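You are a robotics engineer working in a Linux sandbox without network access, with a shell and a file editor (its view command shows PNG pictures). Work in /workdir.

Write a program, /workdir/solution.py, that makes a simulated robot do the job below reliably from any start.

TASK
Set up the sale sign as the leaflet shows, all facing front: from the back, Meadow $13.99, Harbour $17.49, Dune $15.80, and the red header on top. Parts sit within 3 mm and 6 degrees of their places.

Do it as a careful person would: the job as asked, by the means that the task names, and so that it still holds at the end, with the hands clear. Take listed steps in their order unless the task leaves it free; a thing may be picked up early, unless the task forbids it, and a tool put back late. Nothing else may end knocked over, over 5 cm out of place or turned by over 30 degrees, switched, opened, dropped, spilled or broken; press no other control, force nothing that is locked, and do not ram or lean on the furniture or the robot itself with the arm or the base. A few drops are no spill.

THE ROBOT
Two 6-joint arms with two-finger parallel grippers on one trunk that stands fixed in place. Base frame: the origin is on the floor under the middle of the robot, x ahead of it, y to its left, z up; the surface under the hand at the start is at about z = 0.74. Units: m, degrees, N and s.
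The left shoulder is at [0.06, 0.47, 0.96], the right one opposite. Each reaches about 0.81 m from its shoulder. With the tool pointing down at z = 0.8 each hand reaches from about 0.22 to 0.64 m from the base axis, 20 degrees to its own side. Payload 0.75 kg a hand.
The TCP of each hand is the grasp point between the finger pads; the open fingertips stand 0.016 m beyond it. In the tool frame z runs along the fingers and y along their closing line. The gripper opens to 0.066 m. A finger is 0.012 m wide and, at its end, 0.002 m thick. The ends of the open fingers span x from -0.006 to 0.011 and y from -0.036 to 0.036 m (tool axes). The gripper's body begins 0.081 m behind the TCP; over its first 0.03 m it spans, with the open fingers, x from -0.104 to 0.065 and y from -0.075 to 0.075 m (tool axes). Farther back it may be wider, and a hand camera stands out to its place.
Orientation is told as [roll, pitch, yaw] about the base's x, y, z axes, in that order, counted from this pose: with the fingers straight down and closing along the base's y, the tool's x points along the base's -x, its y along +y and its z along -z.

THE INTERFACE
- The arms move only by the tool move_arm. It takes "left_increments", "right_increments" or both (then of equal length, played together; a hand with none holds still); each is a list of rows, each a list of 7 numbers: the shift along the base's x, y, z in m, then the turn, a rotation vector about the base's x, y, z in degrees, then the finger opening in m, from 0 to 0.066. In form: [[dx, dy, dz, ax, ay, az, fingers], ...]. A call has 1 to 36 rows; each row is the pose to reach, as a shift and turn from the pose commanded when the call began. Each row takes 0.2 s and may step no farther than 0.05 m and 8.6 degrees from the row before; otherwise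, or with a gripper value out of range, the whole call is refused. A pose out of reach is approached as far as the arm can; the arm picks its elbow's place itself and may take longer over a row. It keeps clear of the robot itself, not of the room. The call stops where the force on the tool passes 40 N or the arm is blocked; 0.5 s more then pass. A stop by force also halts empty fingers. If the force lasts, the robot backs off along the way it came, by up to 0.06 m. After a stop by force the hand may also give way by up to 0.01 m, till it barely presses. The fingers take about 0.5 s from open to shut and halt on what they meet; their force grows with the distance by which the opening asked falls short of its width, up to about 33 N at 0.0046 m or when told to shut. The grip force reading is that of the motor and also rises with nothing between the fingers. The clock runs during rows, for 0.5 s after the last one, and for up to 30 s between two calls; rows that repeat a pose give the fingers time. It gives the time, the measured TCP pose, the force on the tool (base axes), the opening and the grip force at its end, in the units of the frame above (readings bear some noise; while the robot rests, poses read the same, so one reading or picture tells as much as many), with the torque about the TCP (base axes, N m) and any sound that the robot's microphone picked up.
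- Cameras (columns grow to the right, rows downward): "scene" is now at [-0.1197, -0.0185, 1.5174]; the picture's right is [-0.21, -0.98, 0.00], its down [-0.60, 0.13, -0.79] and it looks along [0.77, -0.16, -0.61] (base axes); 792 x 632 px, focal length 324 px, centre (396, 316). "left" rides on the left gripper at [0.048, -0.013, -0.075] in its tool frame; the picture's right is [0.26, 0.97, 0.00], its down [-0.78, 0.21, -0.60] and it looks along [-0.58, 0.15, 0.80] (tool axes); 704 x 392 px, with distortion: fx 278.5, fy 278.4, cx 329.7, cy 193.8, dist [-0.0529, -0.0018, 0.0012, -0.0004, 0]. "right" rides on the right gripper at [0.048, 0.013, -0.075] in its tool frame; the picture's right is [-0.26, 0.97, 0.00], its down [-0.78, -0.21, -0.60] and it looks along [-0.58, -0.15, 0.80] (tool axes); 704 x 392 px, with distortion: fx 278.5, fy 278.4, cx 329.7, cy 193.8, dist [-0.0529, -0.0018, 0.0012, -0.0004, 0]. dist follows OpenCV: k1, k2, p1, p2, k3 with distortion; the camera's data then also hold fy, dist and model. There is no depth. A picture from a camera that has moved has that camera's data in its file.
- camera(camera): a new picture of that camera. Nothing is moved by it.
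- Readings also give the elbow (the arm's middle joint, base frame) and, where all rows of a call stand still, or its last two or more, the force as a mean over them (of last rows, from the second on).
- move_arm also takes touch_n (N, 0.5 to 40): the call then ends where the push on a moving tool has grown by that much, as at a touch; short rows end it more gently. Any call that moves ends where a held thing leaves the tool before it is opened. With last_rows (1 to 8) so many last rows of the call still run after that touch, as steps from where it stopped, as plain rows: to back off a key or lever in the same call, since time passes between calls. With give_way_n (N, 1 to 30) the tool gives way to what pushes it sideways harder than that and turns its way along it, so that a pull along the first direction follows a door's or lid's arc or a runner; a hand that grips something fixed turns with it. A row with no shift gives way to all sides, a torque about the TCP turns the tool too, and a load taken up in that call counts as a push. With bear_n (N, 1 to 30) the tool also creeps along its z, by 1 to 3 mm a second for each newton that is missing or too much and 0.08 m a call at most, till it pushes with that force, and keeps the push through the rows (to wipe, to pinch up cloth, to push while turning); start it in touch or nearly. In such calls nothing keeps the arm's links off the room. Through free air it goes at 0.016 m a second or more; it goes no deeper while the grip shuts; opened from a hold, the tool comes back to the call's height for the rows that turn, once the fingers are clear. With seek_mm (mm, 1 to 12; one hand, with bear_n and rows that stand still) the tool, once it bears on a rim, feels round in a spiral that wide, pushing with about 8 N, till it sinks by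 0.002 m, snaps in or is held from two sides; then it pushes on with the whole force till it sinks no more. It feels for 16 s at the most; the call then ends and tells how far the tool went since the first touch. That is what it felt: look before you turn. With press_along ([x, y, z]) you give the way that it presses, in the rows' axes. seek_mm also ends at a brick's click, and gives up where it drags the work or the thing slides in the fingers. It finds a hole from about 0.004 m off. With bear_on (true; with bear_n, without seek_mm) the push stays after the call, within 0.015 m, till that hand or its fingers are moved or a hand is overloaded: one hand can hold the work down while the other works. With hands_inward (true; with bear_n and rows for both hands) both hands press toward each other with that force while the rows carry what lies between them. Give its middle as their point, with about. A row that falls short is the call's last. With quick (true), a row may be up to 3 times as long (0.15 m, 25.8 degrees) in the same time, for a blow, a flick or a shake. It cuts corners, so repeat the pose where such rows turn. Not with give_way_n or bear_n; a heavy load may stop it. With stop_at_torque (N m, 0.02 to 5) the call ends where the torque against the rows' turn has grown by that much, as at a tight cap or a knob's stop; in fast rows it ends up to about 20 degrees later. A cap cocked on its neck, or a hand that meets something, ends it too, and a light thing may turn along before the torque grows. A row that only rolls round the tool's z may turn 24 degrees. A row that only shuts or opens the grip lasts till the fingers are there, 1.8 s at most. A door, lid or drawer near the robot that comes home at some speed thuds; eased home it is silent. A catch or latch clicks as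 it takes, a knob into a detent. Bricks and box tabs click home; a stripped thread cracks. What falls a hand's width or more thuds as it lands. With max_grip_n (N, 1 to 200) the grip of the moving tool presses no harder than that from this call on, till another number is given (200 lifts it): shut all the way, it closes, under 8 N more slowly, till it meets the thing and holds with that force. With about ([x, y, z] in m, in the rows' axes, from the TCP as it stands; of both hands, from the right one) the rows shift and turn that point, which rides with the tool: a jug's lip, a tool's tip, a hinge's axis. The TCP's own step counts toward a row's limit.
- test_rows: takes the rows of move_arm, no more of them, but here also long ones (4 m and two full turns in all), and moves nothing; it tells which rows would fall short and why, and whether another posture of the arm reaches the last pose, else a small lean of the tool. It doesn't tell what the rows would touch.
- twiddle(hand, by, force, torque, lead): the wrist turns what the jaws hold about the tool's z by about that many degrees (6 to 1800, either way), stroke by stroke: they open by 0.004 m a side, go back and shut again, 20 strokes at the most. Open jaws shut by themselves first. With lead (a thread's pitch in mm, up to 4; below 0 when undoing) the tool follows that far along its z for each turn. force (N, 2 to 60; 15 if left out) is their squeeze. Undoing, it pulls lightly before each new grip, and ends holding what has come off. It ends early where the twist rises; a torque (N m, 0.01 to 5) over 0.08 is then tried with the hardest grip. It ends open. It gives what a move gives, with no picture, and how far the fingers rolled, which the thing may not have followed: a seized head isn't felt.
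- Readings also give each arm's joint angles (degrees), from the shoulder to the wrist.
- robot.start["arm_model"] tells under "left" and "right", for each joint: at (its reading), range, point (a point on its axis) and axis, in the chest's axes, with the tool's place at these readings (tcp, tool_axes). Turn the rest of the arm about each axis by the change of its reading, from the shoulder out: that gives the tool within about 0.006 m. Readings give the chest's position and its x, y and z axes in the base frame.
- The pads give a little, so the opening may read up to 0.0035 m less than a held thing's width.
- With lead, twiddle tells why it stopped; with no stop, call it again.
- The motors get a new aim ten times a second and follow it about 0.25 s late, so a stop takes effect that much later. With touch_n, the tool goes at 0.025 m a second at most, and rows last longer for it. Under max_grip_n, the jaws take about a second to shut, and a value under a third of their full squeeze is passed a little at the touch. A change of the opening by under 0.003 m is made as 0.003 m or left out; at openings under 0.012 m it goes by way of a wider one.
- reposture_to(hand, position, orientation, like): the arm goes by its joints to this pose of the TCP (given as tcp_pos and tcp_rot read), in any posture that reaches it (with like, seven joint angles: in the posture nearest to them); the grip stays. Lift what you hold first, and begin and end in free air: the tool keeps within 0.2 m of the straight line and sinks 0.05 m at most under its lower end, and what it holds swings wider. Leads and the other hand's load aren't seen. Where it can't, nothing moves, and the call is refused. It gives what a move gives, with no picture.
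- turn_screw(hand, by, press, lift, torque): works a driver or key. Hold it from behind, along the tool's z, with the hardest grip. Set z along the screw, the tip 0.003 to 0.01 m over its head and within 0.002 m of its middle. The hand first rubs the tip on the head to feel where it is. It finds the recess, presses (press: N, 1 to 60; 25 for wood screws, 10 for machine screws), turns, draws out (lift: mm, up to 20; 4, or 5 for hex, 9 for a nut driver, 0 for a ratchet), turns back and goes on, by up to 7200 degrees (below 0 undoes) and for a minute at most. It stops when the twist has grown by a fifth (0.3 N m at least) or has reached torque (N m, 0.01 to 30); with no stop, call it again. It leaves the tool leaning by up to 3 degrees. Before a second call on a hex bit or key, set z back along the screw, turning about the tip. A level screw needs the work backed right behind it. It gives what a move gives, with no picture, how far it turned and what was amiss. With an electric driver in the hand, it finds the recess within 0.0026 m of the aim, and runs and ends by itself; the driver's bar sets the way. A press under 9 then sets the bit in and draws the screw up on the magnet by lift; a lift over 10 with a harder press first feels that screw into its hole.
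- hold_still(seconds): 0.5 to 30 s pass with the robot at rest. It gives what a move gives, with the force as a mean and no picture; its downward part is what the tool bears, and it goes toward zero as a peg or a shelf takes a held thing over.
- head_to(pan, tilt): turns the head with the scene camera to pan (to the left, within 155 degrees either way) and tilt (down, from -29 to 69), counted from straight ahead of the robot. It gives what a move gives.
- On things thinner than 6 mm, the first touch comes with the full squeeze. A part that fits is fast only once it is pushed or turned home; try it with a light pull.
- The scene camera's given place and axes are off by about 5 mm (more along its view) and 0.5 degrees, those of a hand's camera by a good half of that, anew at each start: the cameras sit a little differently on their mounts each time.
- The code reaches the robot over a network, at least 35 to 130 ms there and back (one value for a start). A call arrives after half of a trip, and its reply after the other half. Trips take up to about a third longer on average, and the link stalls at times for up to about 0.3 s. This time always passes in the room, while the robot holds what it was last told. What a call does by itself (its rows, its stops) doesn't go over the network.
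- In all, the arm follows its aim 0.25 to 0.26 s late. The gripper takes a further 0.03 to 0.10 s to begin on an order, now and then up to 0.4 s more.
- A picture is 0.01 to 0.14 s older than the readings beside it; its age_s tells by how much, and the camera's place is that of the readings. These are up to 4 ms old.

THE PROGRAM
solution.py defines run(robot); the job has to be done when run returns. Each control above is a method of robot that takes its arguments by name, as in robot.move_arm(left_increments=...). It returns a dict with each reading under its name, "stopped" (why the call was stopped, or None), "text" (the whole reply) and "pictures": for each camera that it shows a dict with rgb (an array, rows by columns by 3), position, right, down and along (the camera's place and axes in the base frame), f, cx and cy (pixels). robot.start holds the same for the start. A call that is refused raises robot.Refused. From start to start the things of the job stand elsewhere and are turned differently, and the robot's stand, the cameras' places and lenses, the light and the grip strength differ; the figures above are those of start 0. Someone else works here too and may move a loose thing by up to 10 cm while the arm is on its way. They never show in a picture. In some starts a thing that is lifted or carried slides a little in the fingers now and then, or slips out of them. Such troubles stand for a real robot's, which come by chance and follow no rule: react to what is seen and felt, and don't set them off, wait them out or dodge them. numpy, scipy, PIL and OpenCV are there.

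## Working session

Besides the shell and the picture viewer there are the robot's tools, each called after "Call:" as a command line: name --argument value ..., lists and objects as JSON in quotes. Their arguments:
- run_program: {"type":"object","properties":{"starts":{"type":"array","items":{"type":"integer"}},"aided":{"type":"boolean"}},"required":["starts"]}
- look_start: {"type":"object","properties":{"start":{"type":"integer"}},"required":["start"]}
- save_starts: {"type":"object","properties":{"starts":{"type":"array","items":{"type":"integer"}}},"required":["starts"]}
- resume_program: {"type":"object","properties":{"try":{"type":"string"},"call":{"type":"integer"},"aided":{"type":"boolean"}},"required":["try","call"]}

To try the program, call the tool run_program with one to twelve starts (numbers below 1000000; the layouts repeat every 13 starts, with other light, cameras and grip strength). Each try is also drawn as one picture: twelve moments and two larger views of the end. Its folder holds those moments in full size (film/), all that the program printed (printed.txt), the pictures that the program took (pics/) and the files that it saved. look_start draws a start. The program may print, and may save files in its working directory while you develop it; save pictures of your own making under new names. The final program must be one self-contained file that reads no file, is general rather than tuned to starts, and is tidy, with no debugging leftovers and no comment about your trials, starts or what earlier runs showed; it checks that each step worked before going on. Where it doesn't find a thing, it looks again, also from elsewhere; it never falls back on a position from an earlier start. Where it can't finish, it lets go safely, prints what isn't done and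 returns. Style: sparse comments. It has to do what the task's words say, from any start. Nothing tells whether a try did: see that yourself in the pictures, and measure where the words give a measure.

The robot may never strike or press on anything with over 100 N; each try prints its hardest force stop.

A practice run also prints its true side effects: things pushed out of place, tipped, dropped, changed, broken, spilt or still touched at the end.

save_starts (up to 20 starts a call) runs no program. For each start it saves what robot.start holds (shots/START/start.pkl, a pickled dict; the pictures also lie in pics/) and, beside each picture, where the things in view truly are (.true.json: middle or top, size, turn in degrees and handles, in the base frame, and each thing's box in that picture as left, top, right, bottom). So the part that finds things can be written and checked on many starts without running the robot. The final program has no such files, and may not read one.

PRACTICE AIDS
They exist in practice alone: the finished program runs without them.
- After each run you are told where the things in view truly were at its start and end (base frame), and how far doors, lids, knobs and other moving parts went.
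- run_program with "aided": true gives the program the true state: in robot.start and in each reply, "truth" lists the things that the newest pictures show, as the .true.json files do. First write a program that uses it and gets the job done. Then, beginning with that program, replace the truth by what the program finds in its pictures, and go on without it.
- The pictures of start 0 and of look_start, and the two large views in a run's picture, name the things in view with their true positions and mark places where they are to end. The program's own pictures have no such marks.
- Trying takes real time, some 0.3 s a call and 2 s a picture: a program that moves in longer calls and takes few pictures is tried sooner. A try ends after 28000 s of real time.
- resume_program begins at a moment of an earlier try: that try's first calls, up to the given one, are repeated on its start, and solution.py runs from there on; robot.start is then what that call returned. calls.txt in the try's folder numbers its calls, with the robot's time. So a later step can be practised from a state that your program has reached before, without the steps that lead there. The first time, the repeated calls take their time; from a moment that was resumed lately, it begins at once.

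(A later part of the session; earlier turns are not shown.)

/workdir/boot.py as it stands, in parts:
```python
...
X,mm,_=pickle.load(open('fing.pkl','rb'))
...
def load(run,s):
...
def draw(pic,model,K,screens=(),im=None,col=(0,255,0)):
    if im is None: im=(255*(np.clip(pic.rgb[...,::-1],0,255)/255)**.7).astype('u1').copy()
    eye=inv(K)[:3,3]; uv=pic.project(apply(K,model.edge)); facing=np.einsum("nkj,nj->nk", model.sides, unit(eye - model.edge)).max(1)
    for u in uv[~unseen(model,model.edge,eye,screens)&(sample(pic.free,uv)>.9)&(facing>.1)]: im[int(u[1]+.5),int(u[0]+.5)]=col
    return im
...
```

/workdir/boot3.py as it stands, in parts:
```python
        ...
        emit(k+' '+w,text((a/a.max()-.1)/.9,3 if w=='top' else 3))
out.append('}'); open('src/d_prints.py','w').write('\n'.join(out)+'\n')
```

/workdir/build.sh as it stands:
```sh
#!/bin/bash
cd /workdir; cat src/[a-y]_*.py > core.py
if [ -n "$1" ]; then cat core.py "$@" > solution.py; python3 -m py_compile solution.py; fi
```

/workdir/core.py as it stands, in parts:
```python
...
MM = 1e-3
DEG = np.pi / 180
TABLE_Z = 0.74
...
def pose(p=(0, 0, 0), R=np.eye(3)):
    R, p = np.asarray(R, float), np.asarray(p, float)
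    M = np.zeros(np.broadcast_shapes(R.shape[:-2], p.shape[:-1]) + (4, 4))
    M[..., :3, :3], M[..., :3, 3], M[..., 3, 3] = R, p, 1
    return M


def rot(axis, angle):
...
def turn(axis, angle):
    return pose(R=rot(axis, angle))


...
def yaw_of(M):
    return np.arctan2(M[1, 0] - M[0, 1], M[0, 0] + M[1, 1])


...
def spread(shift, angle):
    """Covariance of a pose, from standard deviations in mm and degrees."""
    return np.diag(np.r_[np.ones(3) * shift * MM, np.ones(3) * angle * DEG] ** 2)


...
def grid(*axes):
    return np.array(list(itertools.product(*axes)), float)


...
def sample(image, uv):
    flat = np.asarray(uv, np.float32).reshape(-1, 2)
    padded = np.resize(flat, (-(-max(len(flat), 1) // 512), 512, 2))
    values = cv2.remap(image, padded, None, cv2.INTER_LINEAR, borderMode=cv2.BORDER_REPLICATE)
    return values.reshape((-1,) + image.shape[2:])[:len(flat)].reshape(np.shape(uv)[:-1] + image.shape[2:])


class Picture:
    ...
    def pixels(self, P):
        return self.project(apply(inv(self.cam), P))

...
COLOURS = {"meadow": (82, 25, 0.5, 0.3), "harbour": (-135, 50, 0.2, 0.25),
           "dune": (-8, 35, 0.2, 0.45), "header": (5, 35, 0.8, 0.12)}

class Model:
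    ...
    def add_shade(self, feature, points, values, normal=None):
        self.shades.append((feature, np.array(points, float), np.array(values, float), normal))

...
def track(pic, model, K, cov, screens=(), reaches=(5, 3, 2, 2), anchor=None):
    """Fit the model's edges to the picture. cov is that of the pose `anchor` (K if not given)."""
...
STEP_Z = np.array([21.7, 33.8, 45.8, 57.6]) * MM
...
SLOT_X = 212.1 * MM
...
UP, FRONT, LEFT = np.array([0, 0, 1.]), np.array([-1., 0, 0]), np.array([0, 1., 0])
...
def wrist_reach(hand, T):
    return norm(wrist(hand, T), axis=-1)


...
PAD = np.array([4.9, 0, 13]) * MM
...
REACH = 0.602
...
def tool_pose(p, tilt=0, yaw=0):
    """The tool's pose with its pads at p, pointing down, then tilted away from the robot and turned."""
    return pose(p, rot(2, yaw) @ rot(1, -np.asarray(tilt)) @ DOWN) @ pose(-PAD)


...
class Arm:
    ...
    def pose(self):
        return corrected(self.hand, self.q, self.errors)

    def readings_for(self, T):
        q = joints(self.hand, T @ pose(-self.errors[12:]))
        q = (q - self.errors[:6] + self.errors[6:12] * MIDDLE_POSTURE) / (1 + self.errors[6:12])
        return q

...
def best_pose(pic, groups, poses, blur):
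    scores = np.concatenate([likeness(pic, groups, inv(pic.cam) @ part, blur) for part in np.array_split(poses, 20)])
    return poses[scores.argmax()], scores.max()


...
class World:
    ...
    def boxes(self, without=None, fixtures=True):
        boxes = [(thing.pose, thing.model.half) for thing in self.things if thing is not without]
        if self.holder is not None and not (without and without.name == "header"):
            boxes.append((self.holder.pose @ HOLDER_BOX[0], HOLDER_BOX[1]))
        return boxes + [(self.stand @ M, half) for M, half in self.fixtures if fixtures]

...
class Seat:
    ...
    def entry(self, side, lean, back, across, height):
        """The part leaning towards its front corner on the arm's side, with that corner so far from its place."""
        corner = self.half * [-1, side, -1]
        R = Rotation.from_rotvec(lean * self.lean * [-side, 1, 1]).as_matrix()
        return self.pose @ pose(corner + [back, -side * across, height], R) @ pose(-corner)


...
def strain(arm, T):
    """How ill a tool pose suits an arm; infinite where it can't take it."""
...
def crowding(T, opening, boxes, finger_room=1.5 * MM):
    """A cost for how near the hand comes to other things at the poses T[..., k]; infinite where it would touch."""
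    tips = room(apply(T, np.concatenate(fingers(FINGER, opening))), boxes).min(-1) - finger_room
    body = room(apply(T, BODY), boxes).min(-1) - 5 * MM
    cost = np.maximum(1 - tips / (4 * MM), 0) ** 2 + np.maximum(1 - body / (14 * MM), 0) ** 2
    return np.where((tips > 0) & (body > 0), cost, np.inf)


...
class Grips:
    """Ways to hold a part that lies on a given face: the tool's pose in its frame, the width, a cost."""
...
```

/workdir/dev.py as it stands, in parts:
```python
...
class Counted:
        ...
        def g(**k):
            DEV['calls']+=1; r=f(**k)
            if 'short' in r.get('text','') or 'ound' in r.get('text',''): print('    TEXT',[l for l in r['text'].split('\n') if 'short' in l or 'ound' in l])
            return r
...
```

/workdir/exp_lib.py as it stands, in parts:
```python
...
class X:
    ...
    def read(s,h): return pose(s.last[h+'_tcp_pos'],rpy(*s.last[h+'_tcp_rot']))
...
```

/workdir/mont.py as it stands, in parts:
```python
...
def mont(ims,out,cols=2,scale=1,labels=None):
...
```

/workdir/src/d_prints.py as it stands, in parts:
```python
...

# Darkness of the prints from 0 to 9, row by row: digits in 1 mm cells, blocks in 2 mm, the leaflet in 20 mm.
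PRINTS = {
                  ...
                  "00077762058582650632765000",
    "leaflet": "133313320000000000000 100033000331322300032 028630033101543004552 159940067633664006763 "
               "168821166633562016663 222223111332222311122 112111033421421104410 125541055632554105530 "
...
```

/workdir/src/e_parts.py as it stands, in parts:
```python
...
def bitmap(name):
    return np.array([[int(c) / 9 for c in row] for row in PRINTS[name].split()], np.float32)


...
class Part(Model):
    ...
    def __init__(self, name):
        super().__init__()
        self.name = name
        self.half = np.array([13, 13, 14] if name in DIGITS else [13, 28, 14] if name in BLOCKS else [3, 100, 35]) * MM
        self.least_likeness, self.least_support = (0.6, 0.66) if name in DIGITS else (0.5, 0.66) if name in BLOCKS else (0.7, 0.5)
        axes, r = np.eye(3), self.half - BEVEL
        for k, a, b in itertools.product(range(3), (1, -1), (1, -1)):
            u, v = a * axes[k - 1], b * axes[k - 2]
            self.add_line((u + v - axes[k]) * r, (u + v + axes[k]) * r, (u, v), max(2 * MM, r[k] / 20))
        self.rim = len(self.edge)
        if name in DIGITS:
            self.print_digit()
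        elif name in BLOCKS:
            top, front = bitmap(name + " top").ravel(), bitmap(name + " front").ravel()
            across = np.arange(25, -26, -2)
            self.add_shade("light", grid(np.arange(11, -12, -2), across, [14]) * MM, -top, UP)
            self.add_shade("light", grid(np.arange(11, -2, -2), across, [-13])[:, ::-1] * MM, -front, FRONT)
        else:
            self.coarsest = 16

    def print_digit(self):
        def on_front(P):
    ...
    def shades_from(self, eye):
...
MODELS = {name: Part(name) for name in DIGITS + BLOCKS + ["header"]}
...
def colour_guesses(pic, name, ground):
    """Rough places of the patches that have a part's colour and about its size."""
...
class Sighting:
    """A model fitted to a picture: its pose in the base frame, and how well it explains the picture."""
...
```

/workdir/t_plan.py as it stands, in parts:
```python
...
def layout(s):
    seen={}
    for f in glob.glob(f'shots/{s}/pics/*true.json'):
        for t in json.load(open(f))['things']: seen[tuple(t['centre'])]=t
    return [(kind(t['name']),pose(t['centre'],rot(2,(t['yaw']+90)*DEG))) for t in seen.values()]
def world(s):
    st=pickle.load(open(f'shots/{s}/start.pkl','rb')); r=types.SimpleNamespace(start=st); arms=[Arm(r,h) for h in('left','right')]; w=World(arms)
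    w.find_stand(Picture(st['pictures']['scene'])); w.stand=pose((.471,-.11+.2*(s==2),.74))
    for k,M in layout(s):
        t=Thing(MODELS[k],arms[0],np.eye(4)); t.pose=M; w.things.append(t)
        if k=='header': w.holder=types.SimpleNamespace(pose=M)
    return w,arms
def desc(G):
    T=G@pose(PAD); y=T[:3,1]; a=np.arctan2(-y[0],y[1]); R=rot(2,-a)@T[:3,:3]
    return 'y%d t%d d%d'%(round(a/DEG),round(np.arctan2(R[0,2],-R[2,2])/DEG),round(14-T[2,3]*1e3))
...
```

View /workdir/start0/pics/000_scene.png

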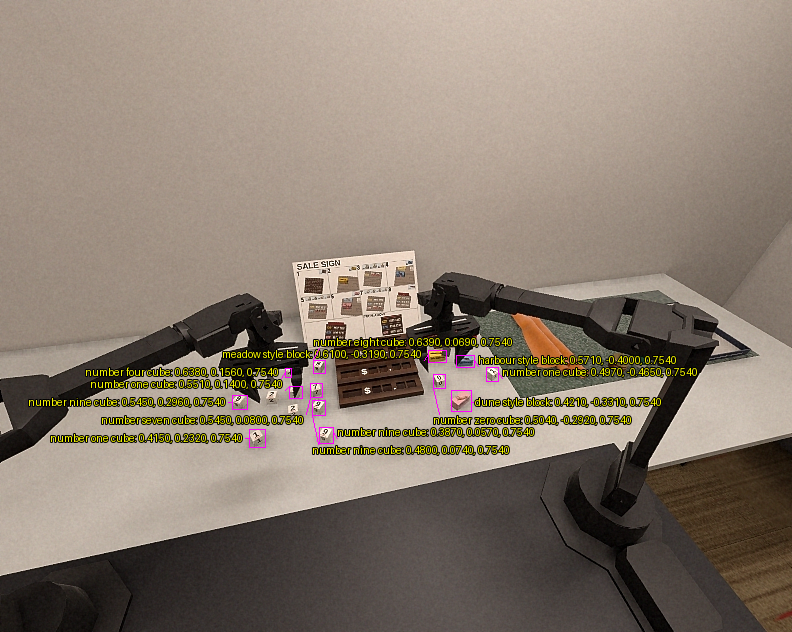

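View /workdir/v/a.png

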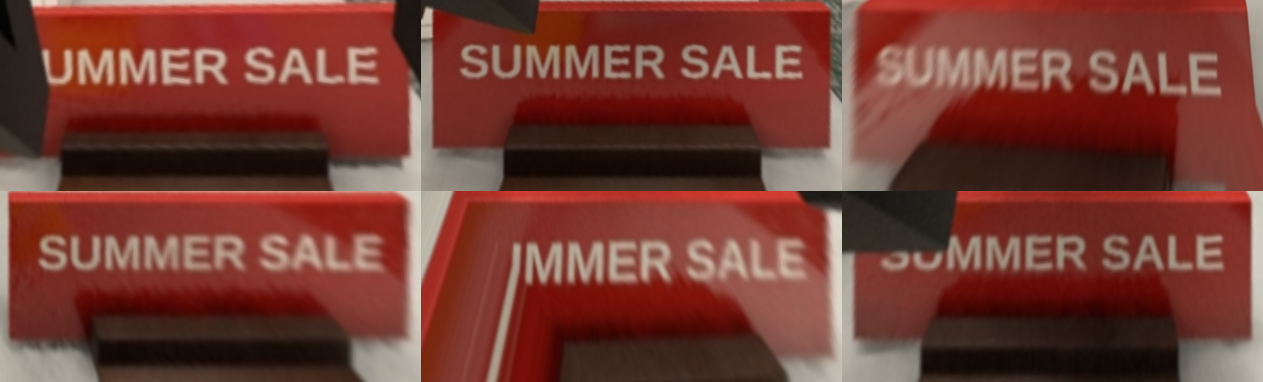

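```bash
cd /workdir; cat boot.py mont.py; python3 -c "
import json
d=json.load(open('shots/0/pics/000_scene.true.json'))
print(d.keys())
for t in d['things']: print({k:v for k,v in t.items() if k!='box'})
" | cut -c1-260; tail -30 runs/010_start0/printed.txt | cut -c1-200
```

```text
from core import *
import pickle,time
from lib0 import rpy
from mont import mont
np.set_printoptions(precision=2,suppress=True,linewidth=200)
X,mm,_=pickle.load(open('fing.pkl','rb'))
NUM=dict(zip('zero one two three four five six seven eight nine'.split(),'0123456789'))
def kind(n):
    w=n.split(); return NUM[w[1]] if w[0]=='number' else ('header' if w[0]=='sale' else w[0])
def mount(s,h): return X[h]@twist(mm[2*s+(h=='right')])
def load(run,s):
    out=[]
    for l in pickle.load(open(f'runs/{run}_start{s}/log.pkl','rb')):
        h=l['cam']
        if h=='scene': continue
        pic=Picture(l['pic']); pic.tool=pic.told@inv(X[h]); pic.mount=mount(s,h); pic.cam=pic.tool@pic.mount; pic.h=h; pic.s=s; pic.tag=l['tag']; pic.read=l['read']
        for V in (BLADE,ROOT):
            for F in fingers(V,l['read'][h+'_finger_gap']): pic.hide(apply(inv(pic.mount),F))
        pic.things=[(kind(t['name']),pose(t['centre'],rot(2,(t['yaw']+90)*DEG))) for t in l['truth']]; pic.names=[t['name'] for t in l['truth']]
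        out.append(pic)
    return out
def draw(pic,model,K,screens=(),im=None,col=(0,255,0)):
    if im is None: im=(255*(np.clip(pic.rgb[...,::-1],0,255)/255)**.7).astype('u1').copy()
    eye=inv(K)[:3,3]; uv=pic.project(apply(K,model.edge)); facing=np.einsum("nkj,nj->nk", model.sides, unit(eye - model.edge)).max(1)
    for u in uv[~unseen(model,model.edge,eye,screens)&(sample(pic.free,uv)>.9)&(facing>.1)]: im[int(u[1]+.5),int(u[0]+.5)]=col
    return im
def face(pic,K,half,which,res=.25,pad=3):
    hx,hy,hz=half/MM
    if which=='top': a,b=np.meshgrid(np.arange(hy+pad,-hy-pad-.01,-res),np.arange(hx+pad,-hx-pad-.01,-res)); P=np.dstack([b,a,a*0+hz])
    else: a,b=np.meshgrid(np.arange(hy+pad,-hy-pad-.01,-res),np.arange(hz+pad,-hz-pad-.01,-res)); P=np.dstack([a*0-hx,a,b])
    return sample(pic.rgb,pic.project(apply(K,P.reshape(-1,3)*MM))).reshape(P.shape)
class Box(Model):
    coarsest=4
    def __init__(s,half,colour=None):
        super().__init__(); s.half=half; r=half-.3*MM; E=np.eye(3)
        for k in range(3):
            i,j=(k+1)%3,(k+2)%3
            for a in(1,-1):
                for b in(1,-1):
                    c=a*E[i]*r[i]+b*E[j]*r[j]; s.add_line(c-E[k]*r[k],c+E[k]*r[k],(a*E[i],b*E[j]),2*MM)
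        g=grid(np.arange(-11,11.1,2),np.arange(-11,11.1,2),[14])
        if colour is None:
            v=np.where((np.abs(g[:,0]+9.2)<1.3)&(np.abs(g[:,1])<8),.3,np.where((np.abs(g[:,0]-1.5)<8)&(np.abs(g[:,1])<5.5),.45,1)); s.add_shade('light',g*MM,v,UP)
        else:
            g=grid(np.arange(-19,19.1,2),np.arange(-34,34.1,2),[14]); keep=(g[:,0]>-13)&((np.abs(g[:,0])>9)|(np.abs(g[:,1])>23)); g=g[keep]
            f=grid([-13],np.arange(-34,34.1,2),[-18,-16,-12,-10,10,12])
            s.add_shade(colour,np.r_[g,f]*MM,np.r_[(np.abs(g[:,0])<13)&(np.abs(g[:,1])<28),(np.abs(f[:,1])<28)&(f[:,2]>-14)])
if __name__=='__main__':
    ims=[]; labs=[]; keep=[]
    for s in (0,1):
        for pic in load('009',s):
            c=[(norm(M[:2,3]-pic.tool[:2,3]),i) for i,n in enumerate(pic.names) for M in [pic.things[i][1]] if n==pic.tag]
            if not c: continue
            k,M=pic.things[min(c)[1]]; half=np.array([13,13 if k.isdigit() else 28,14])*MM; m=Box(half,None if k.isdigit() else k)
            K=inv(pic.cam)@M; fit=locate(pic,m,K,spread(5,3),tries=4,enough=.8); keep.append((pic,k,M,fit.K,fit.support))
            print(s,pic.h,k,'%.2f'%fit.support,untwist(inv(pic.tool)@M@inv(fit.K)@inv(pic.mount))*np.r_[[1e3]*3,[1/DEG]*3])
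            if k.isdigit(): ims.append(np.vstack([face(pic,fit.K,half,'top'),face(pic,fit.K,half,'front')])[...,::-1].astype('u1')); labs.append('%.2f'%fit.support)
    mont(ims,'v/a.png',11,1,labs)
    for p in keep: p[0].maps={}
    pickle.dump(keep,open('boot.pkl','wb'))
import sys,cv2,numpy as np
def mont(ims,out,cols=2,scale=1,labels=None):
    h=max(i.shape[0] for i in ims); w=max(i.shape[1] for i in ims); T=[]
    for k,i in enumerate(ims):
        t=np.zeros((h,w,3),np.uint8); t[:i.shape[0],:i.shape[1]]=i if i.ndim==3 else i[...,None]
        t=cv2.resize(t,None,fx=scale,fy=scale,interpolation=cv2.INTER_CUBIC if scale>1 else cv2.INTER_AREA)
        if labels: cv2.putText(t,str(labels[k]),(3,14),0,.45,(0,255,0),1)
        T.append(t)
    while len(T)%cols: T.append(T[0]*0)
    cv2.imwrite(out,np.vstack([np.hstack(T[i:i+cols]) for i in range(0,len(T),cols)]))
if __name__=='__main__':
    fs=sys.argv[4:]
    mont([cv2.imread(f)[::-1,::-1] if ('left' in f or 'right' in f) else cv2.imread(f) for f in fs],sys.argv[1],int(sys.argv[2]),float(sys.argv[3]),[f.split('/')[-1] for f in fs])
dict_keys(['time_s', 'things'])
{'name': 'dune style block', 'centre': [0.421, -0.331, 0.754], 'size': [0.056, 0.026, 0.028], 'yaw': -61.0, 'tilt': 0, 'foot_top_z': [0.74, 0.768]}
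{'name': 'harbour style block', 'centre': [0.571, -0.4, 0.754], 'size': [0.056, 0.026, 0.028], 'yaw': -98.0, 'tilt': 0, 'foot_top_z': [0.74, 0.768]}
{'name': 'meadow style block', 'centre': [0.61, -0.319, 0.754], 'size': [0.056, 0.026, 0.028], 'yaw': -92.0, 'tilt': 0, 'foot_top_z': [0.74, 0.768]}
{'name': 'number one cube', 'centre': [0.551, 0.14, 0.754], 'size': [0.026, 0.026, 0.028], 'yaw': -109.0, 'tilt': 0, 'foot_top_z': [0.74, 0.768]}
{'name': 'number five cube', 'centre': [0.698, 0.146, 0.754], 'size': [0.026, 0.026, 0.028], 'yaw': -67.0, 'tilt': 0, 'foot_top_z': [0.74, 0.768]}
{'name': 'number eight cube', 'centre': [0.639, 0.069, 0.754], 'size': [0.026, 0.026, 0.028], 'yaw': -117.0, 'tilt': 0, 'foot_top_z': [0.74, 0.768]}
{'name': 'number zero cube', 'centre': [0.504, -0.292, 0.754], 'size': [0.026, 0.026, 0.028], 'yaw': -84.0, 'tilt': 0, 'foot_top_z': [0.74, 0.768]}
{'name': 'number one cube', 'centre': [0.497, -0.465, 0.754], 'size': [0.026, 0.026, 0.028], 'yaw': -65.0, 'tilt': 0, 'foot_top_z': [0.74, 0.768]}
{'name': 'number seven cube', 'centre': [0.545, 0.08, 0.754], 'size': [0.026, 0.026, 0.028], 'yaw': -82.0, 'tilt': 0, 'foot_top_z': [0.74, 0.768]}
{'name': 'number four cube', 'centre': [0.638, 0.156, 0.754], 'size': [0.026, 0.026, 0.028], 'yaw': -106.0, 'tilt': 0, 'foot_top_z': [0.74, 0.768]}
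{'name': 'number nine cube', 'centre': [0.387, 0.057, 0.754], 'size': [0.026, 0.026, 0.028], 'yaw': -120.0, 'tilt': 0, 'foot_top_z': [0.74, 0.768]}
{'name': 'number one cube', 'centre': [0.415, 0.232, 0.754], 'size': [0.026, 0.026, 0.028], 'yaw': -61.0, 'tilt': 0, 'foot_top_z': [0.74, 0.768]}
{'name': 'number three cube', 'centre': [0.615, 0.297, 0.754], 'size': [0.026, 0.026, 0.028], 'yaw': -89.0, 'tilt': 0, 'foot_top_z': [0.74, 0.768]}
{'name': 'number nine cube', 'centre': [0.48, 0.074, 0.754], 'size': [0.026, 0.026, 0.028], 'yaw': -124.0, 'tilt': 0, 'foot_top_z': [0.74, 0.768]}
{'name': 'number nine cube', 'centre': [0.545, 0.296, 0.754], 'size': [0.026, 0.026, 0.028], 'yaw': -120.0, 'tilt': 0, 'foot_top_z': [0.74, 0.768]}
{'name': 'sale header', 'centre': [0.677, -0.386, 0.781], 'size': [0.2, 0.006, 0.07], 'yaw': -95.0, 'tilt': 0, 'foot_top_z': [0.746, 0.816]}
    mv r n13 to [496 -31 783] err [1.  1.5 0.5] 0.6deg q [ 41  60 -44  16  62 -53]
L218 c791 r Hdun 0.79/0.87 G[0.3 1.1 1.6] y90.4 r0.4 t17.5 gap25.0 [] off[-0.9 -1.2  0.1 -0.5 -0.3 -0.2]
    mv r n6 to [498 -42 846] err [-0.4 -0.8 -1.7] 0.4deg q [ 40  54 -43  16  68 -52]
L219 c795 r S0.89/481 [9 dun 1 7] off[-0.3 -1.8  2.1 -1.5 -0.9 -0.2]
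False
===== 0 in the front row c795
  -- take c795
    mv r n19 to [ 507 -293  832] err [ 0.7  2.  -0.7] 0.1deg q [22 34 -6  2 60 19]
L220 c797 r S0.99/272 [mea hea 0]
    mv r n3 to [ 504 -295  798] err [0.9 1.1 0.2] 0.1deg q [21 37 -3  2 55 18]
    mv r n3 to [ 504 -295  769] err [0.3 0.4 0.1] 0.2deg q [21 40 -3  2 51 18]
    mv r n4 to [ 504 -295  808] err [-1.6 -0.4 -1.7] 0.5deg q [21 36 -3  2 56 18]
L221 c802 r H0 0.94/0.86 G[-0.3 -0.1  1.5] y0.4 r-0.5 t-0.7 gap25.0 [mea]
  -- insert c802
    mv r n11 to [ 501 -213  818] err [-0.5  0.2 -0.4] 0.3deg q [29 34 -1  7 43 27]
L222 c804 r S0.97/647 H0 0.91/0.83 G[-0.2 -0.3  1.1] y0.3 r-0.7 t-0.9 gap25.0 [] off[-0.2 -0.1 35.5  9.7 -9.9  0.1]
    mv r n2 to [ 501 -213  798] err [0.7 0.7 1.3] 0.3deg q [29 36  0  7 41 26]
L223 c806 r S0.98/567 H0 0.90/0.83 G[-0.1 -0.3  1. ] y0.3 r-0.6 t-1.0 gap25.0 [] off[  1.1   0.9  17.7   9.7 -10.2   0.1]
    mv r n1 to [ 501 -213  796] err [-0.6  0.5  0.1] 0.2deg q [29 36  0  8 40 26]
    mv r n1 to [ 501 -213  796] err [ 0.2  1.  -0.5] 0.4deg q [28 36  0  9 40 25]
    mv r n1 to [ 501 -213  796] err [ 0.3 -0.7 -0.6] 0.2deg q [28 36  0  8 40 25]
    mv r n14 to [ 501 -213  780] err [0.8 1.8 2.2] 0.6deg q [ 30  45 -15   2  59  31]
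L224 c811 r S0.94/364 H0 0.94/0.81 G[-0.3 -0.2  1.3] y0.5 r-0.6 t-1.4 gap25.0 [] off[-0.6 -0.2  1.   0.3 -0.9 -0.2]
    mv r n6 to [ 503 -211  847] err [ 0.4 -0.2 -2.5] 0.3deg q [ 30  39 -18   2  68  31]
L225 c815 r S0.95/645 [0] off[-0.5 -0.1  0.7  0.4 -2.5  0. ]
True
left off [-0.   0.6 -1.  -1.4  1.3  2. ] gain [-0.2 -0.   0.2  0.1  0.2  0.1] shift [-0.5 -0.4 -0.2]
right off [ 0.5  0.3 -0.1 -1.9  1.3 -1.7] gain [-0.1 -0.   0.   0.2  0.1 -0.1] shift [-1.4 -1.8 -1.2]
stand [ 465.4 -114.2   -0.1]
mea(606,-322,753,-3) hea(692,-391,775,1) 8(633,64,752,-27) 5(692,140,753,23) 4(635,148,751,-15) 9(384,55,754,-31) 2(478,137,755,5) 9(477,69,754,-33) 0(497,-211,768,0) dun(497,-32,769,0) har(571,-404,7
```

```bash
cd /workdir; ./build.sh; cat > t_r2.py <<'E'
from t_plan import *
def marg(arm,T):
    q=arm.readings_for(T); return np.maximum((q[...,1]/DEG-69),(wrist_reach(arm.hand,T)-REACH)*1e3)
for s,name,row,col,h in((0,'meadow',2,0,1),(0,'meadow',2,0,0),(2,'9',2,4,0),(2,'9',2,4,1),(2,'9',2,3,0),(0,'1',2,1,1)):
    w,arms=world(s); w.things=[]; arm=arms[h]; seat=Seat(name,row,col); g=Grips(seat.half); print(s,name,col,arm.hand)
    for a in(0,5,10):
        out=[]
        for b in(0,4,8,12,16,20):
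            seat.lean=np.array([b,-a,0])*DEG; T=w.stand@seat.entry(arm.side,1,0,0,0)@g.poses
            q=arm.readings_for(T); ok=(q[:,4]>12*DEG)&(wrist_reach(arm.hand,T)<REACH)&np.isfinite(crowding(T[:,None],2*seat.half[1]+.002,w.boxes(),-.001))
            m=np.where(ok,q[:,1]/DEG,99); i=m.argmin(); out.append('%.1f(%s)'%(m[i],desc(g.poses[i])) if m[i]<99 else '-')
        print('  a',a,' '.join(out))
E
python3 t_r2.py
```

```text
0 meadow 0 right
  a 0 71.5(y0 t60 d7) 68.6(y0 t60 d7) 66.2(y0 t54 d7) 63.8(y0 t54 d7) 61.7(y0 t54 d7) 59.9(y0 t48 d7)
  a 5 70.9(y0 t60 d7) 68.0(y0 t54 d7) 65.5(y0 t54 d7) 63.1(y0 t48 d7) 61.0(y0 t48 d7) 59.2(y0 t42 d7)
  a 10 70.4(y0 t54 d7) 67.5(y0 t48 d7) 64.8(y0 t48 d7) 62.4(y0 t42 d7) 60.3(y0 t42 d7) 58.5(y0 t42 d7)
0 meadow 0 left
  a 0 - - - - - 72.4(y0 t54 d7)
  a 5 - - - - 74.9(y0 t54 d7) 70.9(y0 t48 d7)
  a 10 - - - - 73.2(y0 t48 d7) 69.6(y0 t42 d7)
2 9 4 left
  a 0 - - 75.9(y0 t60 d7) 72.2(y0 t60 d7) 69.2(y0 t54 d7) 66.8(y0 t54 d7)
  a 5 - - 74.8(y0 t54 d7) 71.1(y0 t54 d7) 68.2(y0 t48 d7) 65.8(y0 t48 d7)
  a 10 - 77.9(y0 t54 d7) 73.7(y0 t54 d7) 70.1(y0 t48 d7) 67.3(y0 t42 d7) 64.9(y0 t42 d7)
2 9 4 right
  a 0 - 76.4(y0 t60 d7) 72.4(y0 t60 d7) 69.6(y0 t54 d7) 66.9(y0 t54 d7) 64.8(y0 t54 d7)
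  a 5 - 74.9(y0 t60 d7) 71.5(y0 t54 d7) 68.6(y0 t54 d7) 66.0(y0 t48 d7) 63.9(y0 t48 d7)
  a 10 78.3(y0 t60 d7) 74.0(y0 t54 d7) 70.6(y0 t48 d7) 67.7(y0 t48 d7) 65.2(y0 t42 d7) 63.1(y0 t42 d7)
2 9 3 left
  a 0 70.8(y0 t60 d7) 68.2(y0 t60 d7) 65.9(y0 t54 d7) 63.7(y0 t54 d7) 61.9(y0 t54 d7) 60.2(y0 t48 d7)
  a 5 70.3(y0 t60 d7) 67.6(y0 t54 d7) 65.3(y0 t54 d7) 63.0(y0 t48 d7) 61.1(y0 t48 d7) 59.6(y0 t42 d7)
  a 10 69.8(y0 t54 d7) 67.0(y0 t48 d7) 64.6(y0 t48 d7) 62.4(y0 t42 d7) 60.5(y0 t42 d7) 58.9(y0 t42 d7)
0 1 1 right
  a 0 57.1(y0 t54 d7) 55.6(y0 t54 d7) 54.2(y0 t48 d7) 52.8(y0 t48 d7) 51.7(y0 t48 d7) 50.7(y0 t48 d7)
  a 5 56.8(y0 t48 d7) 55.1(y0 t48 d7) 53.7(y0 t48 d7) 52.4(y0 t42 d7) 51.2(y0 t42 d7) 50.2(y0 t42 d7)
  a 10 56.5(y0 t42 d7) 54.8(y0 t42 d7) 53.3(y0 t42 d7) 52.0(y0 t36 d7) 50.8(y0 t36 d7) 49.8(y0 t36 d7)
```

```bash
cd /workdir; cat > t_hp.py <<'E'
import pickle,numpy as np,cv2
F=pickle.load(open('hf.pkl','rb')); im=F[1][0]  # rows z=40..-55 step .5, cols y=105..-105
g=im[...,1]
# cells of 2.5 mm: y from 88.75 to -88.75 (72), z from 18.75 to -1.25 (9)
ys=np.arange(88.75,-89,-2.5); zs=np.arange(17.75,0,-2.5)
b=cv2.blur(g,(5,5)); B=cv2.remap(b,*[a.astype('f4') for a in np.meshgrid((105-ys)*2,(40-zs)*2)],cv2.INTER_LINEAR)
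lo=np.percentile(B,15); hi=np.percentile(B,97); V=np.clip(np.round((B-lo)/(hi-lo)*9),0,9).astype(int); V[V<2]=0
print(V.shape); print('\n'.join(''.join(map(str,r)) for r in V))
r=g[:,20:400].mean(1); print(r[40:84:2].round())
c=g[46:78].mean(0); print(np.flatnonzero(c>80)[[0,-1]])
E
python3 t_hp.py; ls runs/010_start0/pics | grep scene; ls runs/008_start7/pics | grep scene;  ls runs/009_start1/pics | grep scene
```

```text
(8, 72)
000454003200230430003203200030022322032330000002440000230003200004445300
007746707500580992059529700582285653086577000057567000893008600029988700
008500207500580884078528800782280000080008300076002003876008600029400000
005886307500570866277528642673297662085458200038873007539008600039988500
000036927500570837556508376473383320096694000000359329779409600039645300
027303926700760826826508078073380000082066000063029449458709702039522200
005878602778700723705508056062288785080008300048887075003928999949999920
000200000020000000000000000000000000000000000000200000000200322303233200
[36. 36. 47. 74. 88. 86. 77. 73. 74. 81. 89. 89. 83. 78. 77. 81. 90. 97.
 86. 59. 43. 40.]
[  0 420]
000_scene.json
000_scene.png
010_scene.json
010_scene.png
000_scene.json
000_scene.png
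000_scene.json
000_scene.png
003_scene.json
003_scene.png
```

```bash
cd /workdir; cat > t_hp.py <<'E'
import pickle,numpy as np,cv2,re
F=pickle.load(open('hf.pkl','rb')); im=F[1][0]; g=im[...,1]
ys=np.arange(87.5,-88,-2.5); zs=np.arange(16.25,0,-2.5)
b=cv2.blur(g,(5,5)); B=cv2.remap(b,*[a.astype('f4') for a in np.meshgrid((105-ys)*2,(40-zs)*2)],cv2.INTER_LINEAR)
lo=np.percentile(B,15); hi=np.percentile(B,97); V=np.clip(np.round((B-lo)/(hi-lo)*9),0,9).astype(int); V[V<2]=0
rows=[''.join(map(str,r)) for r in V]; print(V.shape)
txt='    "header": '+'\n              '.join('"%s%s"'%(r,' ' if i<len(rows)-1 else '') for i,r in enumerate(rows))+',\n'
s=open('src/d_prints.py').read()
s=s.replace('    "leaflet":',txt+'    "leaflet":')
s=s.replace("# Darkness of the prints from 0 to 9, row by row: digits in 1 mm cells, blocks in 2 mm, the leaflet in 20 mm.","# Ink of the prints from 0 to 9, row by row, in cells of 1 mm (digits), 2 (blocks), 2.5 (header) and 20 (leaflet).")
open('src/d_prints.py','w').write(s); print(txt)
E
python3 t_hp.py
python3 - <<'E'
s=open('/workdir/src/e_parts.py').read()
s=s.replace('''        else:
            self.coarsest = 16
''','''        else:
            self.coarsest = 8
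            P = grid(np.arange(21.25, -4, -2.5), np.arange(92.5, -93, -2.5), [-3])[:, ::-1] * MM
            self.add_shade("light", P, np.pad(bitmap(name), 2).ravel(), FRONT)
''')
open('/workdir/src/e_parts.py','w').write(s)
E
./build.sh; cat > t_hs.py <<'E'
from boot import *
import json,glob,t_plan
H=MODELS['header']; ims=[]
def find(pic):
    ground=lambda p:TABLE_Z
    best=None
    for p in colour_guesses(pic,'header',ground):
        groups=H.shades_from(pic.cam[:3,3]-p)
        places=p+grid(np.arange(-30,31,6),np.arange(-30,31,6),[0])*MM
        poses=np.concatenate([pose(places,rot(2,a*DEG)) for a in range(-60,61,6)])
        M,sc=best_pose(pic,groups,poses,1)
        f=track(pic,H,inv(pic.cam)@M,spread(np.array([4,4,.5]),np.array([.3,.3,3])),(),(2,2,2)); s=Sighting(pic,H,f)
        print('   ',p*1e3,'%.2f'%sc,s.pose[:3,3]*1e3,'%.1f  %.2f %.2f'%(yaw_of(s.pose)/DEG,s.likeness,f.support))
        if best is None or s.score>best.score: best=s
    return best
for f,s in [('runs/010_start0/pics/010_scene',0),('runs/009_start1/pics/003_scene',1)]+[(f'shots/{s}/pics/000_scene',s) for s in range(13)]:
    d=json.load(open(f+'.json')); d['rgb']=cv2.imread(f+'.png')[...,::-1]; pic=Picture(d); M=[M for k,M in t_plan.layout(s) if k=='header']
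    print(s,[(m[:3,3]*1e3,round(yaw_of(m)/DEG)) for m in M]); b=find(pic)
    im=draw(pic,H,b.fit.K) if b else pic.rgb[...,::-1].astype('u1'); ims.append(im[270:430,340:600])
mont(ims,'v/a.png',4,1.3)
E
python3 t_hs.py
```

```text
(7, 71)
    "header": "00787723800083484007705820076067776047677200006778200385003800006999940 "
              "04900533900093597028906950387074000056005700038204400689003920007932320 "
              "03974203900093478057806770667076323056005700009642000938403920008945400 "
              "00357843900083466473806573747077655068788200002679504938704920008989820 "
              "03300673920292463870806447637074000066048000023005808889924920008900000 "
              "04965850775870460850906409327078565066007600039658629300954977838978750 "
              "00354300044400030300403203003034444032002400002464005000340665744767640",

0 [(array([ 677., -386.,  781.]), -5)]
    [ 673.36 -376.3   781.  ] 0.73 [ 674.75 -377.09  780.81] -3.6  0.75 0.87
1 [(array([ 696., -377.,  781.]), 32)]
    [ 695.9  -368.39  781.  ] 0.53 [ 704.51 -377.46  781.05] 32.8  0.66 0.76
0 [(array([ 677., -386.,  781.]), -5)]
1 [(array([ 696., -377.,  781.]), 32)]
2 [(array([ 667., -182.,  781.]), -7)]
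    [ 661.37 -255.55  781.  ] 0.21 [ 660.75 -228.51  780.94] -10.9  0.23 0.58
3 [(array([ 675., -393.,  781.]), -7)]
    [ 665.59 -399.04  781.  ] 0.32 [ 686.69 -394.98  781.03] -4.3  0.33 0.61
4 [(array([ 676., -390.,  781.]), -11)]
    [ 675.83 -463.93  781.  ] 0.19 [ 675.45 -484.2   781.06] 5.3  0.20 0.60
5 [(array([ 674., -381.,  781.]), -1)]
    [ 678.44 -453.14  781.  ] 0.21 [ 683.29 -481.34  781.11] 10.8  0.21 0.51
6 [(array([ 677., -392.,  781.]), 1)]
    [ 681.31 -330.85  781.  ] 0.25 [ 682.88 -295.69  781.09] 8.4  0.22 0.50
7 [(array([ 701., -373.,  781.]), 6)]
    [ 693.44 -357.34  781.  ] 0.37 [ 696.97 -373.22  781.04] 6.0  0.40 0.81
8 [(array([ 663., -351.,  781.]), 3)]
    [ 676.65 -344.75  781.  ] 0.62 [ 678.95 -351.73  781.13] -0.3  0.59 0.85
9 [(array([ 672., -370.,  781.]), -4)]
    [ 681.45 -382.15  781.  ] 0.30 [ 676.69 -368.03  781.09] -2.5  0.32 0.65
10 [(array([ 760., -383.,  781.]), -27)]
    [ 758.75 -424.48  781.  ] 0.19 [ 753.48 -437.89  780.96] -34.7  0.20 0.59
    [ 812.14 -310.4   781.  ] 0.15 [ 842.17 -280.12  781.08] -39.6  0.15 0.59
11 [(array([ 770., -363.,  781.]), 19)]
    [ 754.21 -310.46  781.  ] 0.20 [ 744.94 -278.6   781.05] 26.0  0.19 0.41
12 [(array([ 706., -353.,  781.]), 5)]
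    [ 707.66 -421.44  781.  ] 0.20 [ 715.82 -448.24  780.88] 16.9  0.20 0.53
```

```bash
cd /workdir; cat > t_r3.py <<'E'
from t_plan import *
H=MODELS['header']; w,arms=world(0); R=arms[1]
def G(along,th,depth=13,q=1): return pose((0,along*MM,(35-depth)*MM))@turn(2,q*np.pi/2)@tool_pose((0,0,0),q*th*DEG)
def slot(phi): return w.stand@pose((SLOT_X,0,STEP_Z[3]-.003))@turn(1,-phi)@pose((0,0,.035))
ms=np.arange(0,45,1.)*DEG
def first(arm,T):
    ok=np.isfinite(strain(arm,T)); return int(round(ms[ok.argmax()]/DEG)) if ok.any() else 99
hs={s:[M for k,M in layout(s) if k=='header'][0] for s in (0,1,2,7,10,11,12)}
print('layouts',list(hs))
for along in(-88,-70,-40,0):
    for th in(0,20,30,40,50,60):
        g=G(along,th); T=np.array([slot(m)@g for m in ms]); a=first(R,T); q=R.readings_for(T[min(a,44)])/DEG
        pk=[]
        for s,M in hs.items():
            pk.append(min(first(R,M@g@pose(PAD)@turn(0,sg*ms)@pose(-PAD)) for sg in(1,-1)))
        print(along,th,'slot',a,q.round(),'flip',first(R,np.array([slot(m)@G(along,th,13,-1) for m in ms])),'pick',pk)
E
python3 t_r3.py
```

```text
layouts [0, 1, 2, 7, 10, 11, 12]
-88 0 slot 21 [ 28.  63. -64. -10.  72. -61.] flip 20 pick [3, 27, 10, 14, 20, 99, 15]
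-88 20 slot 15 [ 20.  62. -61.  15.  69. -75.] flip 14 pick [2, 43, 1, 17, 10, 99, 17]
-88 30 slot 12 [ 17.  65. -65.  27.  72. -81.] flip 12 pick [3, 99, 0, 19, 6, 99, 19]
-88 40 slot 11 [ 13.  65. -62.  39.  70. -89.] flip 10 pick [5, 99, 0, 22, 4, 99, 22]
-88 50 slot 10 [ 11.  68. -63.  50.  72. -95.] flip 10 pick [7, 99, 0, 27, 3, 99, 25]
-88 60 slot 12 [   9.   68.  -57.   63.   71. -106.] flip 13 pick [11, 99, 0, 31, 4, 99, 30]
-70 0 slot 23 [ 30.  64. -65. -12.  71. -58.] flip 22 pick [4, 23, 13, 14, 23, 42, 15]
-70 20 slot 16 [ 22.  63. -64.  14.  69. -73.] flip 15 pick [2, 38, 3, 16, 12, 99, 16]
-70 30 slot 14 [ 18.  63. -61.  26.  67. -81.] flip 13 pick [3, 99, 0, 18, 8, 99, 18]
-70 40 slot 12 [ 15.  66. -63.  38.  69. -88.] flip 12 pick [4, 99, 0, 21, 5, 99, 20]
-70 50 slot 11 [ 13.  68. -63.  50.  70. -94.] flip 11 pick [6, 99, 0, 25, 4, 99, 24]
-70 60 slot 13 [  10.   68.  -57.   63.   69. -106.] flip 14 pick [10, 99, 0, 29, 5, 99, 28]
-40 0 slot 27 [ 33.  65. -65. -15.  68. -54.] flip 26 pick [5, 18, 18, 13, 30, 38, 15]
-40 20 slot 19 [ 25.  63. -63.  12.  65. -71.] flip 18 pick [3, 31, 7, 15, 16, 99, 15]
-40 30 slot 16 [ 21.  65. -64.  25.  65. -78.] flip 16 pick [2, 38, 3, 16, 12, 99, 17]
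-40 40 slot 14 [ 18.  67. -65.  37.  66. -86.] flip 14 pick [3, 99, 0, 19, 8, 99, 19]
-40 50 slot 14 [ 16.  67. -60.  50.  65. -96.] flip 14 pick [5, 99, 0, 22, 7, 99, 22]
-40 60 slot 15 [  13.   69.  -58.   63.   66. -106.] flip 16 pick [8, 99, 0, 27, 8, 99, 26]
0 0 slot 34 [ 38.  65. -62. -23.  61. -46.] flip 32 pick [7, 13, 25, 14, 42, 35, 16]
0 20 slot 24 [ 29.  63. -61.   7.  58. -67.] flip 23 pick [3, 23, 12, 14, 24, 41, 15]
0 30 slot 20 [ 26.  66. -65.  22.  60. -76.] flip 20 pick [3, 29, 7, 15, 18, 99, 15]
0 40 slot 18 [ 22.  67. -64.  36.  60. -85.] flip 18 pick [3, 36, 4, 16, 14, 99, 17]
0 50 slot 17 [ 19.  69. -63.  49.  61. -95.] flip 18 pick [4, 43, 3, 19, 12, 99, 19]
0 60 slot 20 [  17.   68.  -55.   65.   59. -111.] flip 21 pick [7, 99, 3, 23, 12, 99, 23]
```

```bash
cd /workdir; python3 - <<'E'
from boot import *
import json
for s in (0,2,5,7,11):
    f=f'shots/{s}/pics/000_scene'; d=json.load(open(f+'.json')); d['rgb']=cv2.imread(f+'.png')[...,::-1]; pic=Picture(d); out=[]
    for y in(.3,.1,-.1,-.25):
        xs=np.arange(.15,.36,.002); g=sample(pic.grey,pic.pixels(np.c_[xs,xs*0+y,xs*0+.74])); out.append(xs[np.argmax(g[2:]-g[:-2])+1])
    print(s,np.array(out)*1e3)
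E
```

```text
0 [220. 220. 220. 220.]
2 [220. 218. 218. 218.]
5 [218. 220. 220. 220.]
7 [220. 220. 220. 220.]
11 [222. 222. 222. 220.]
```

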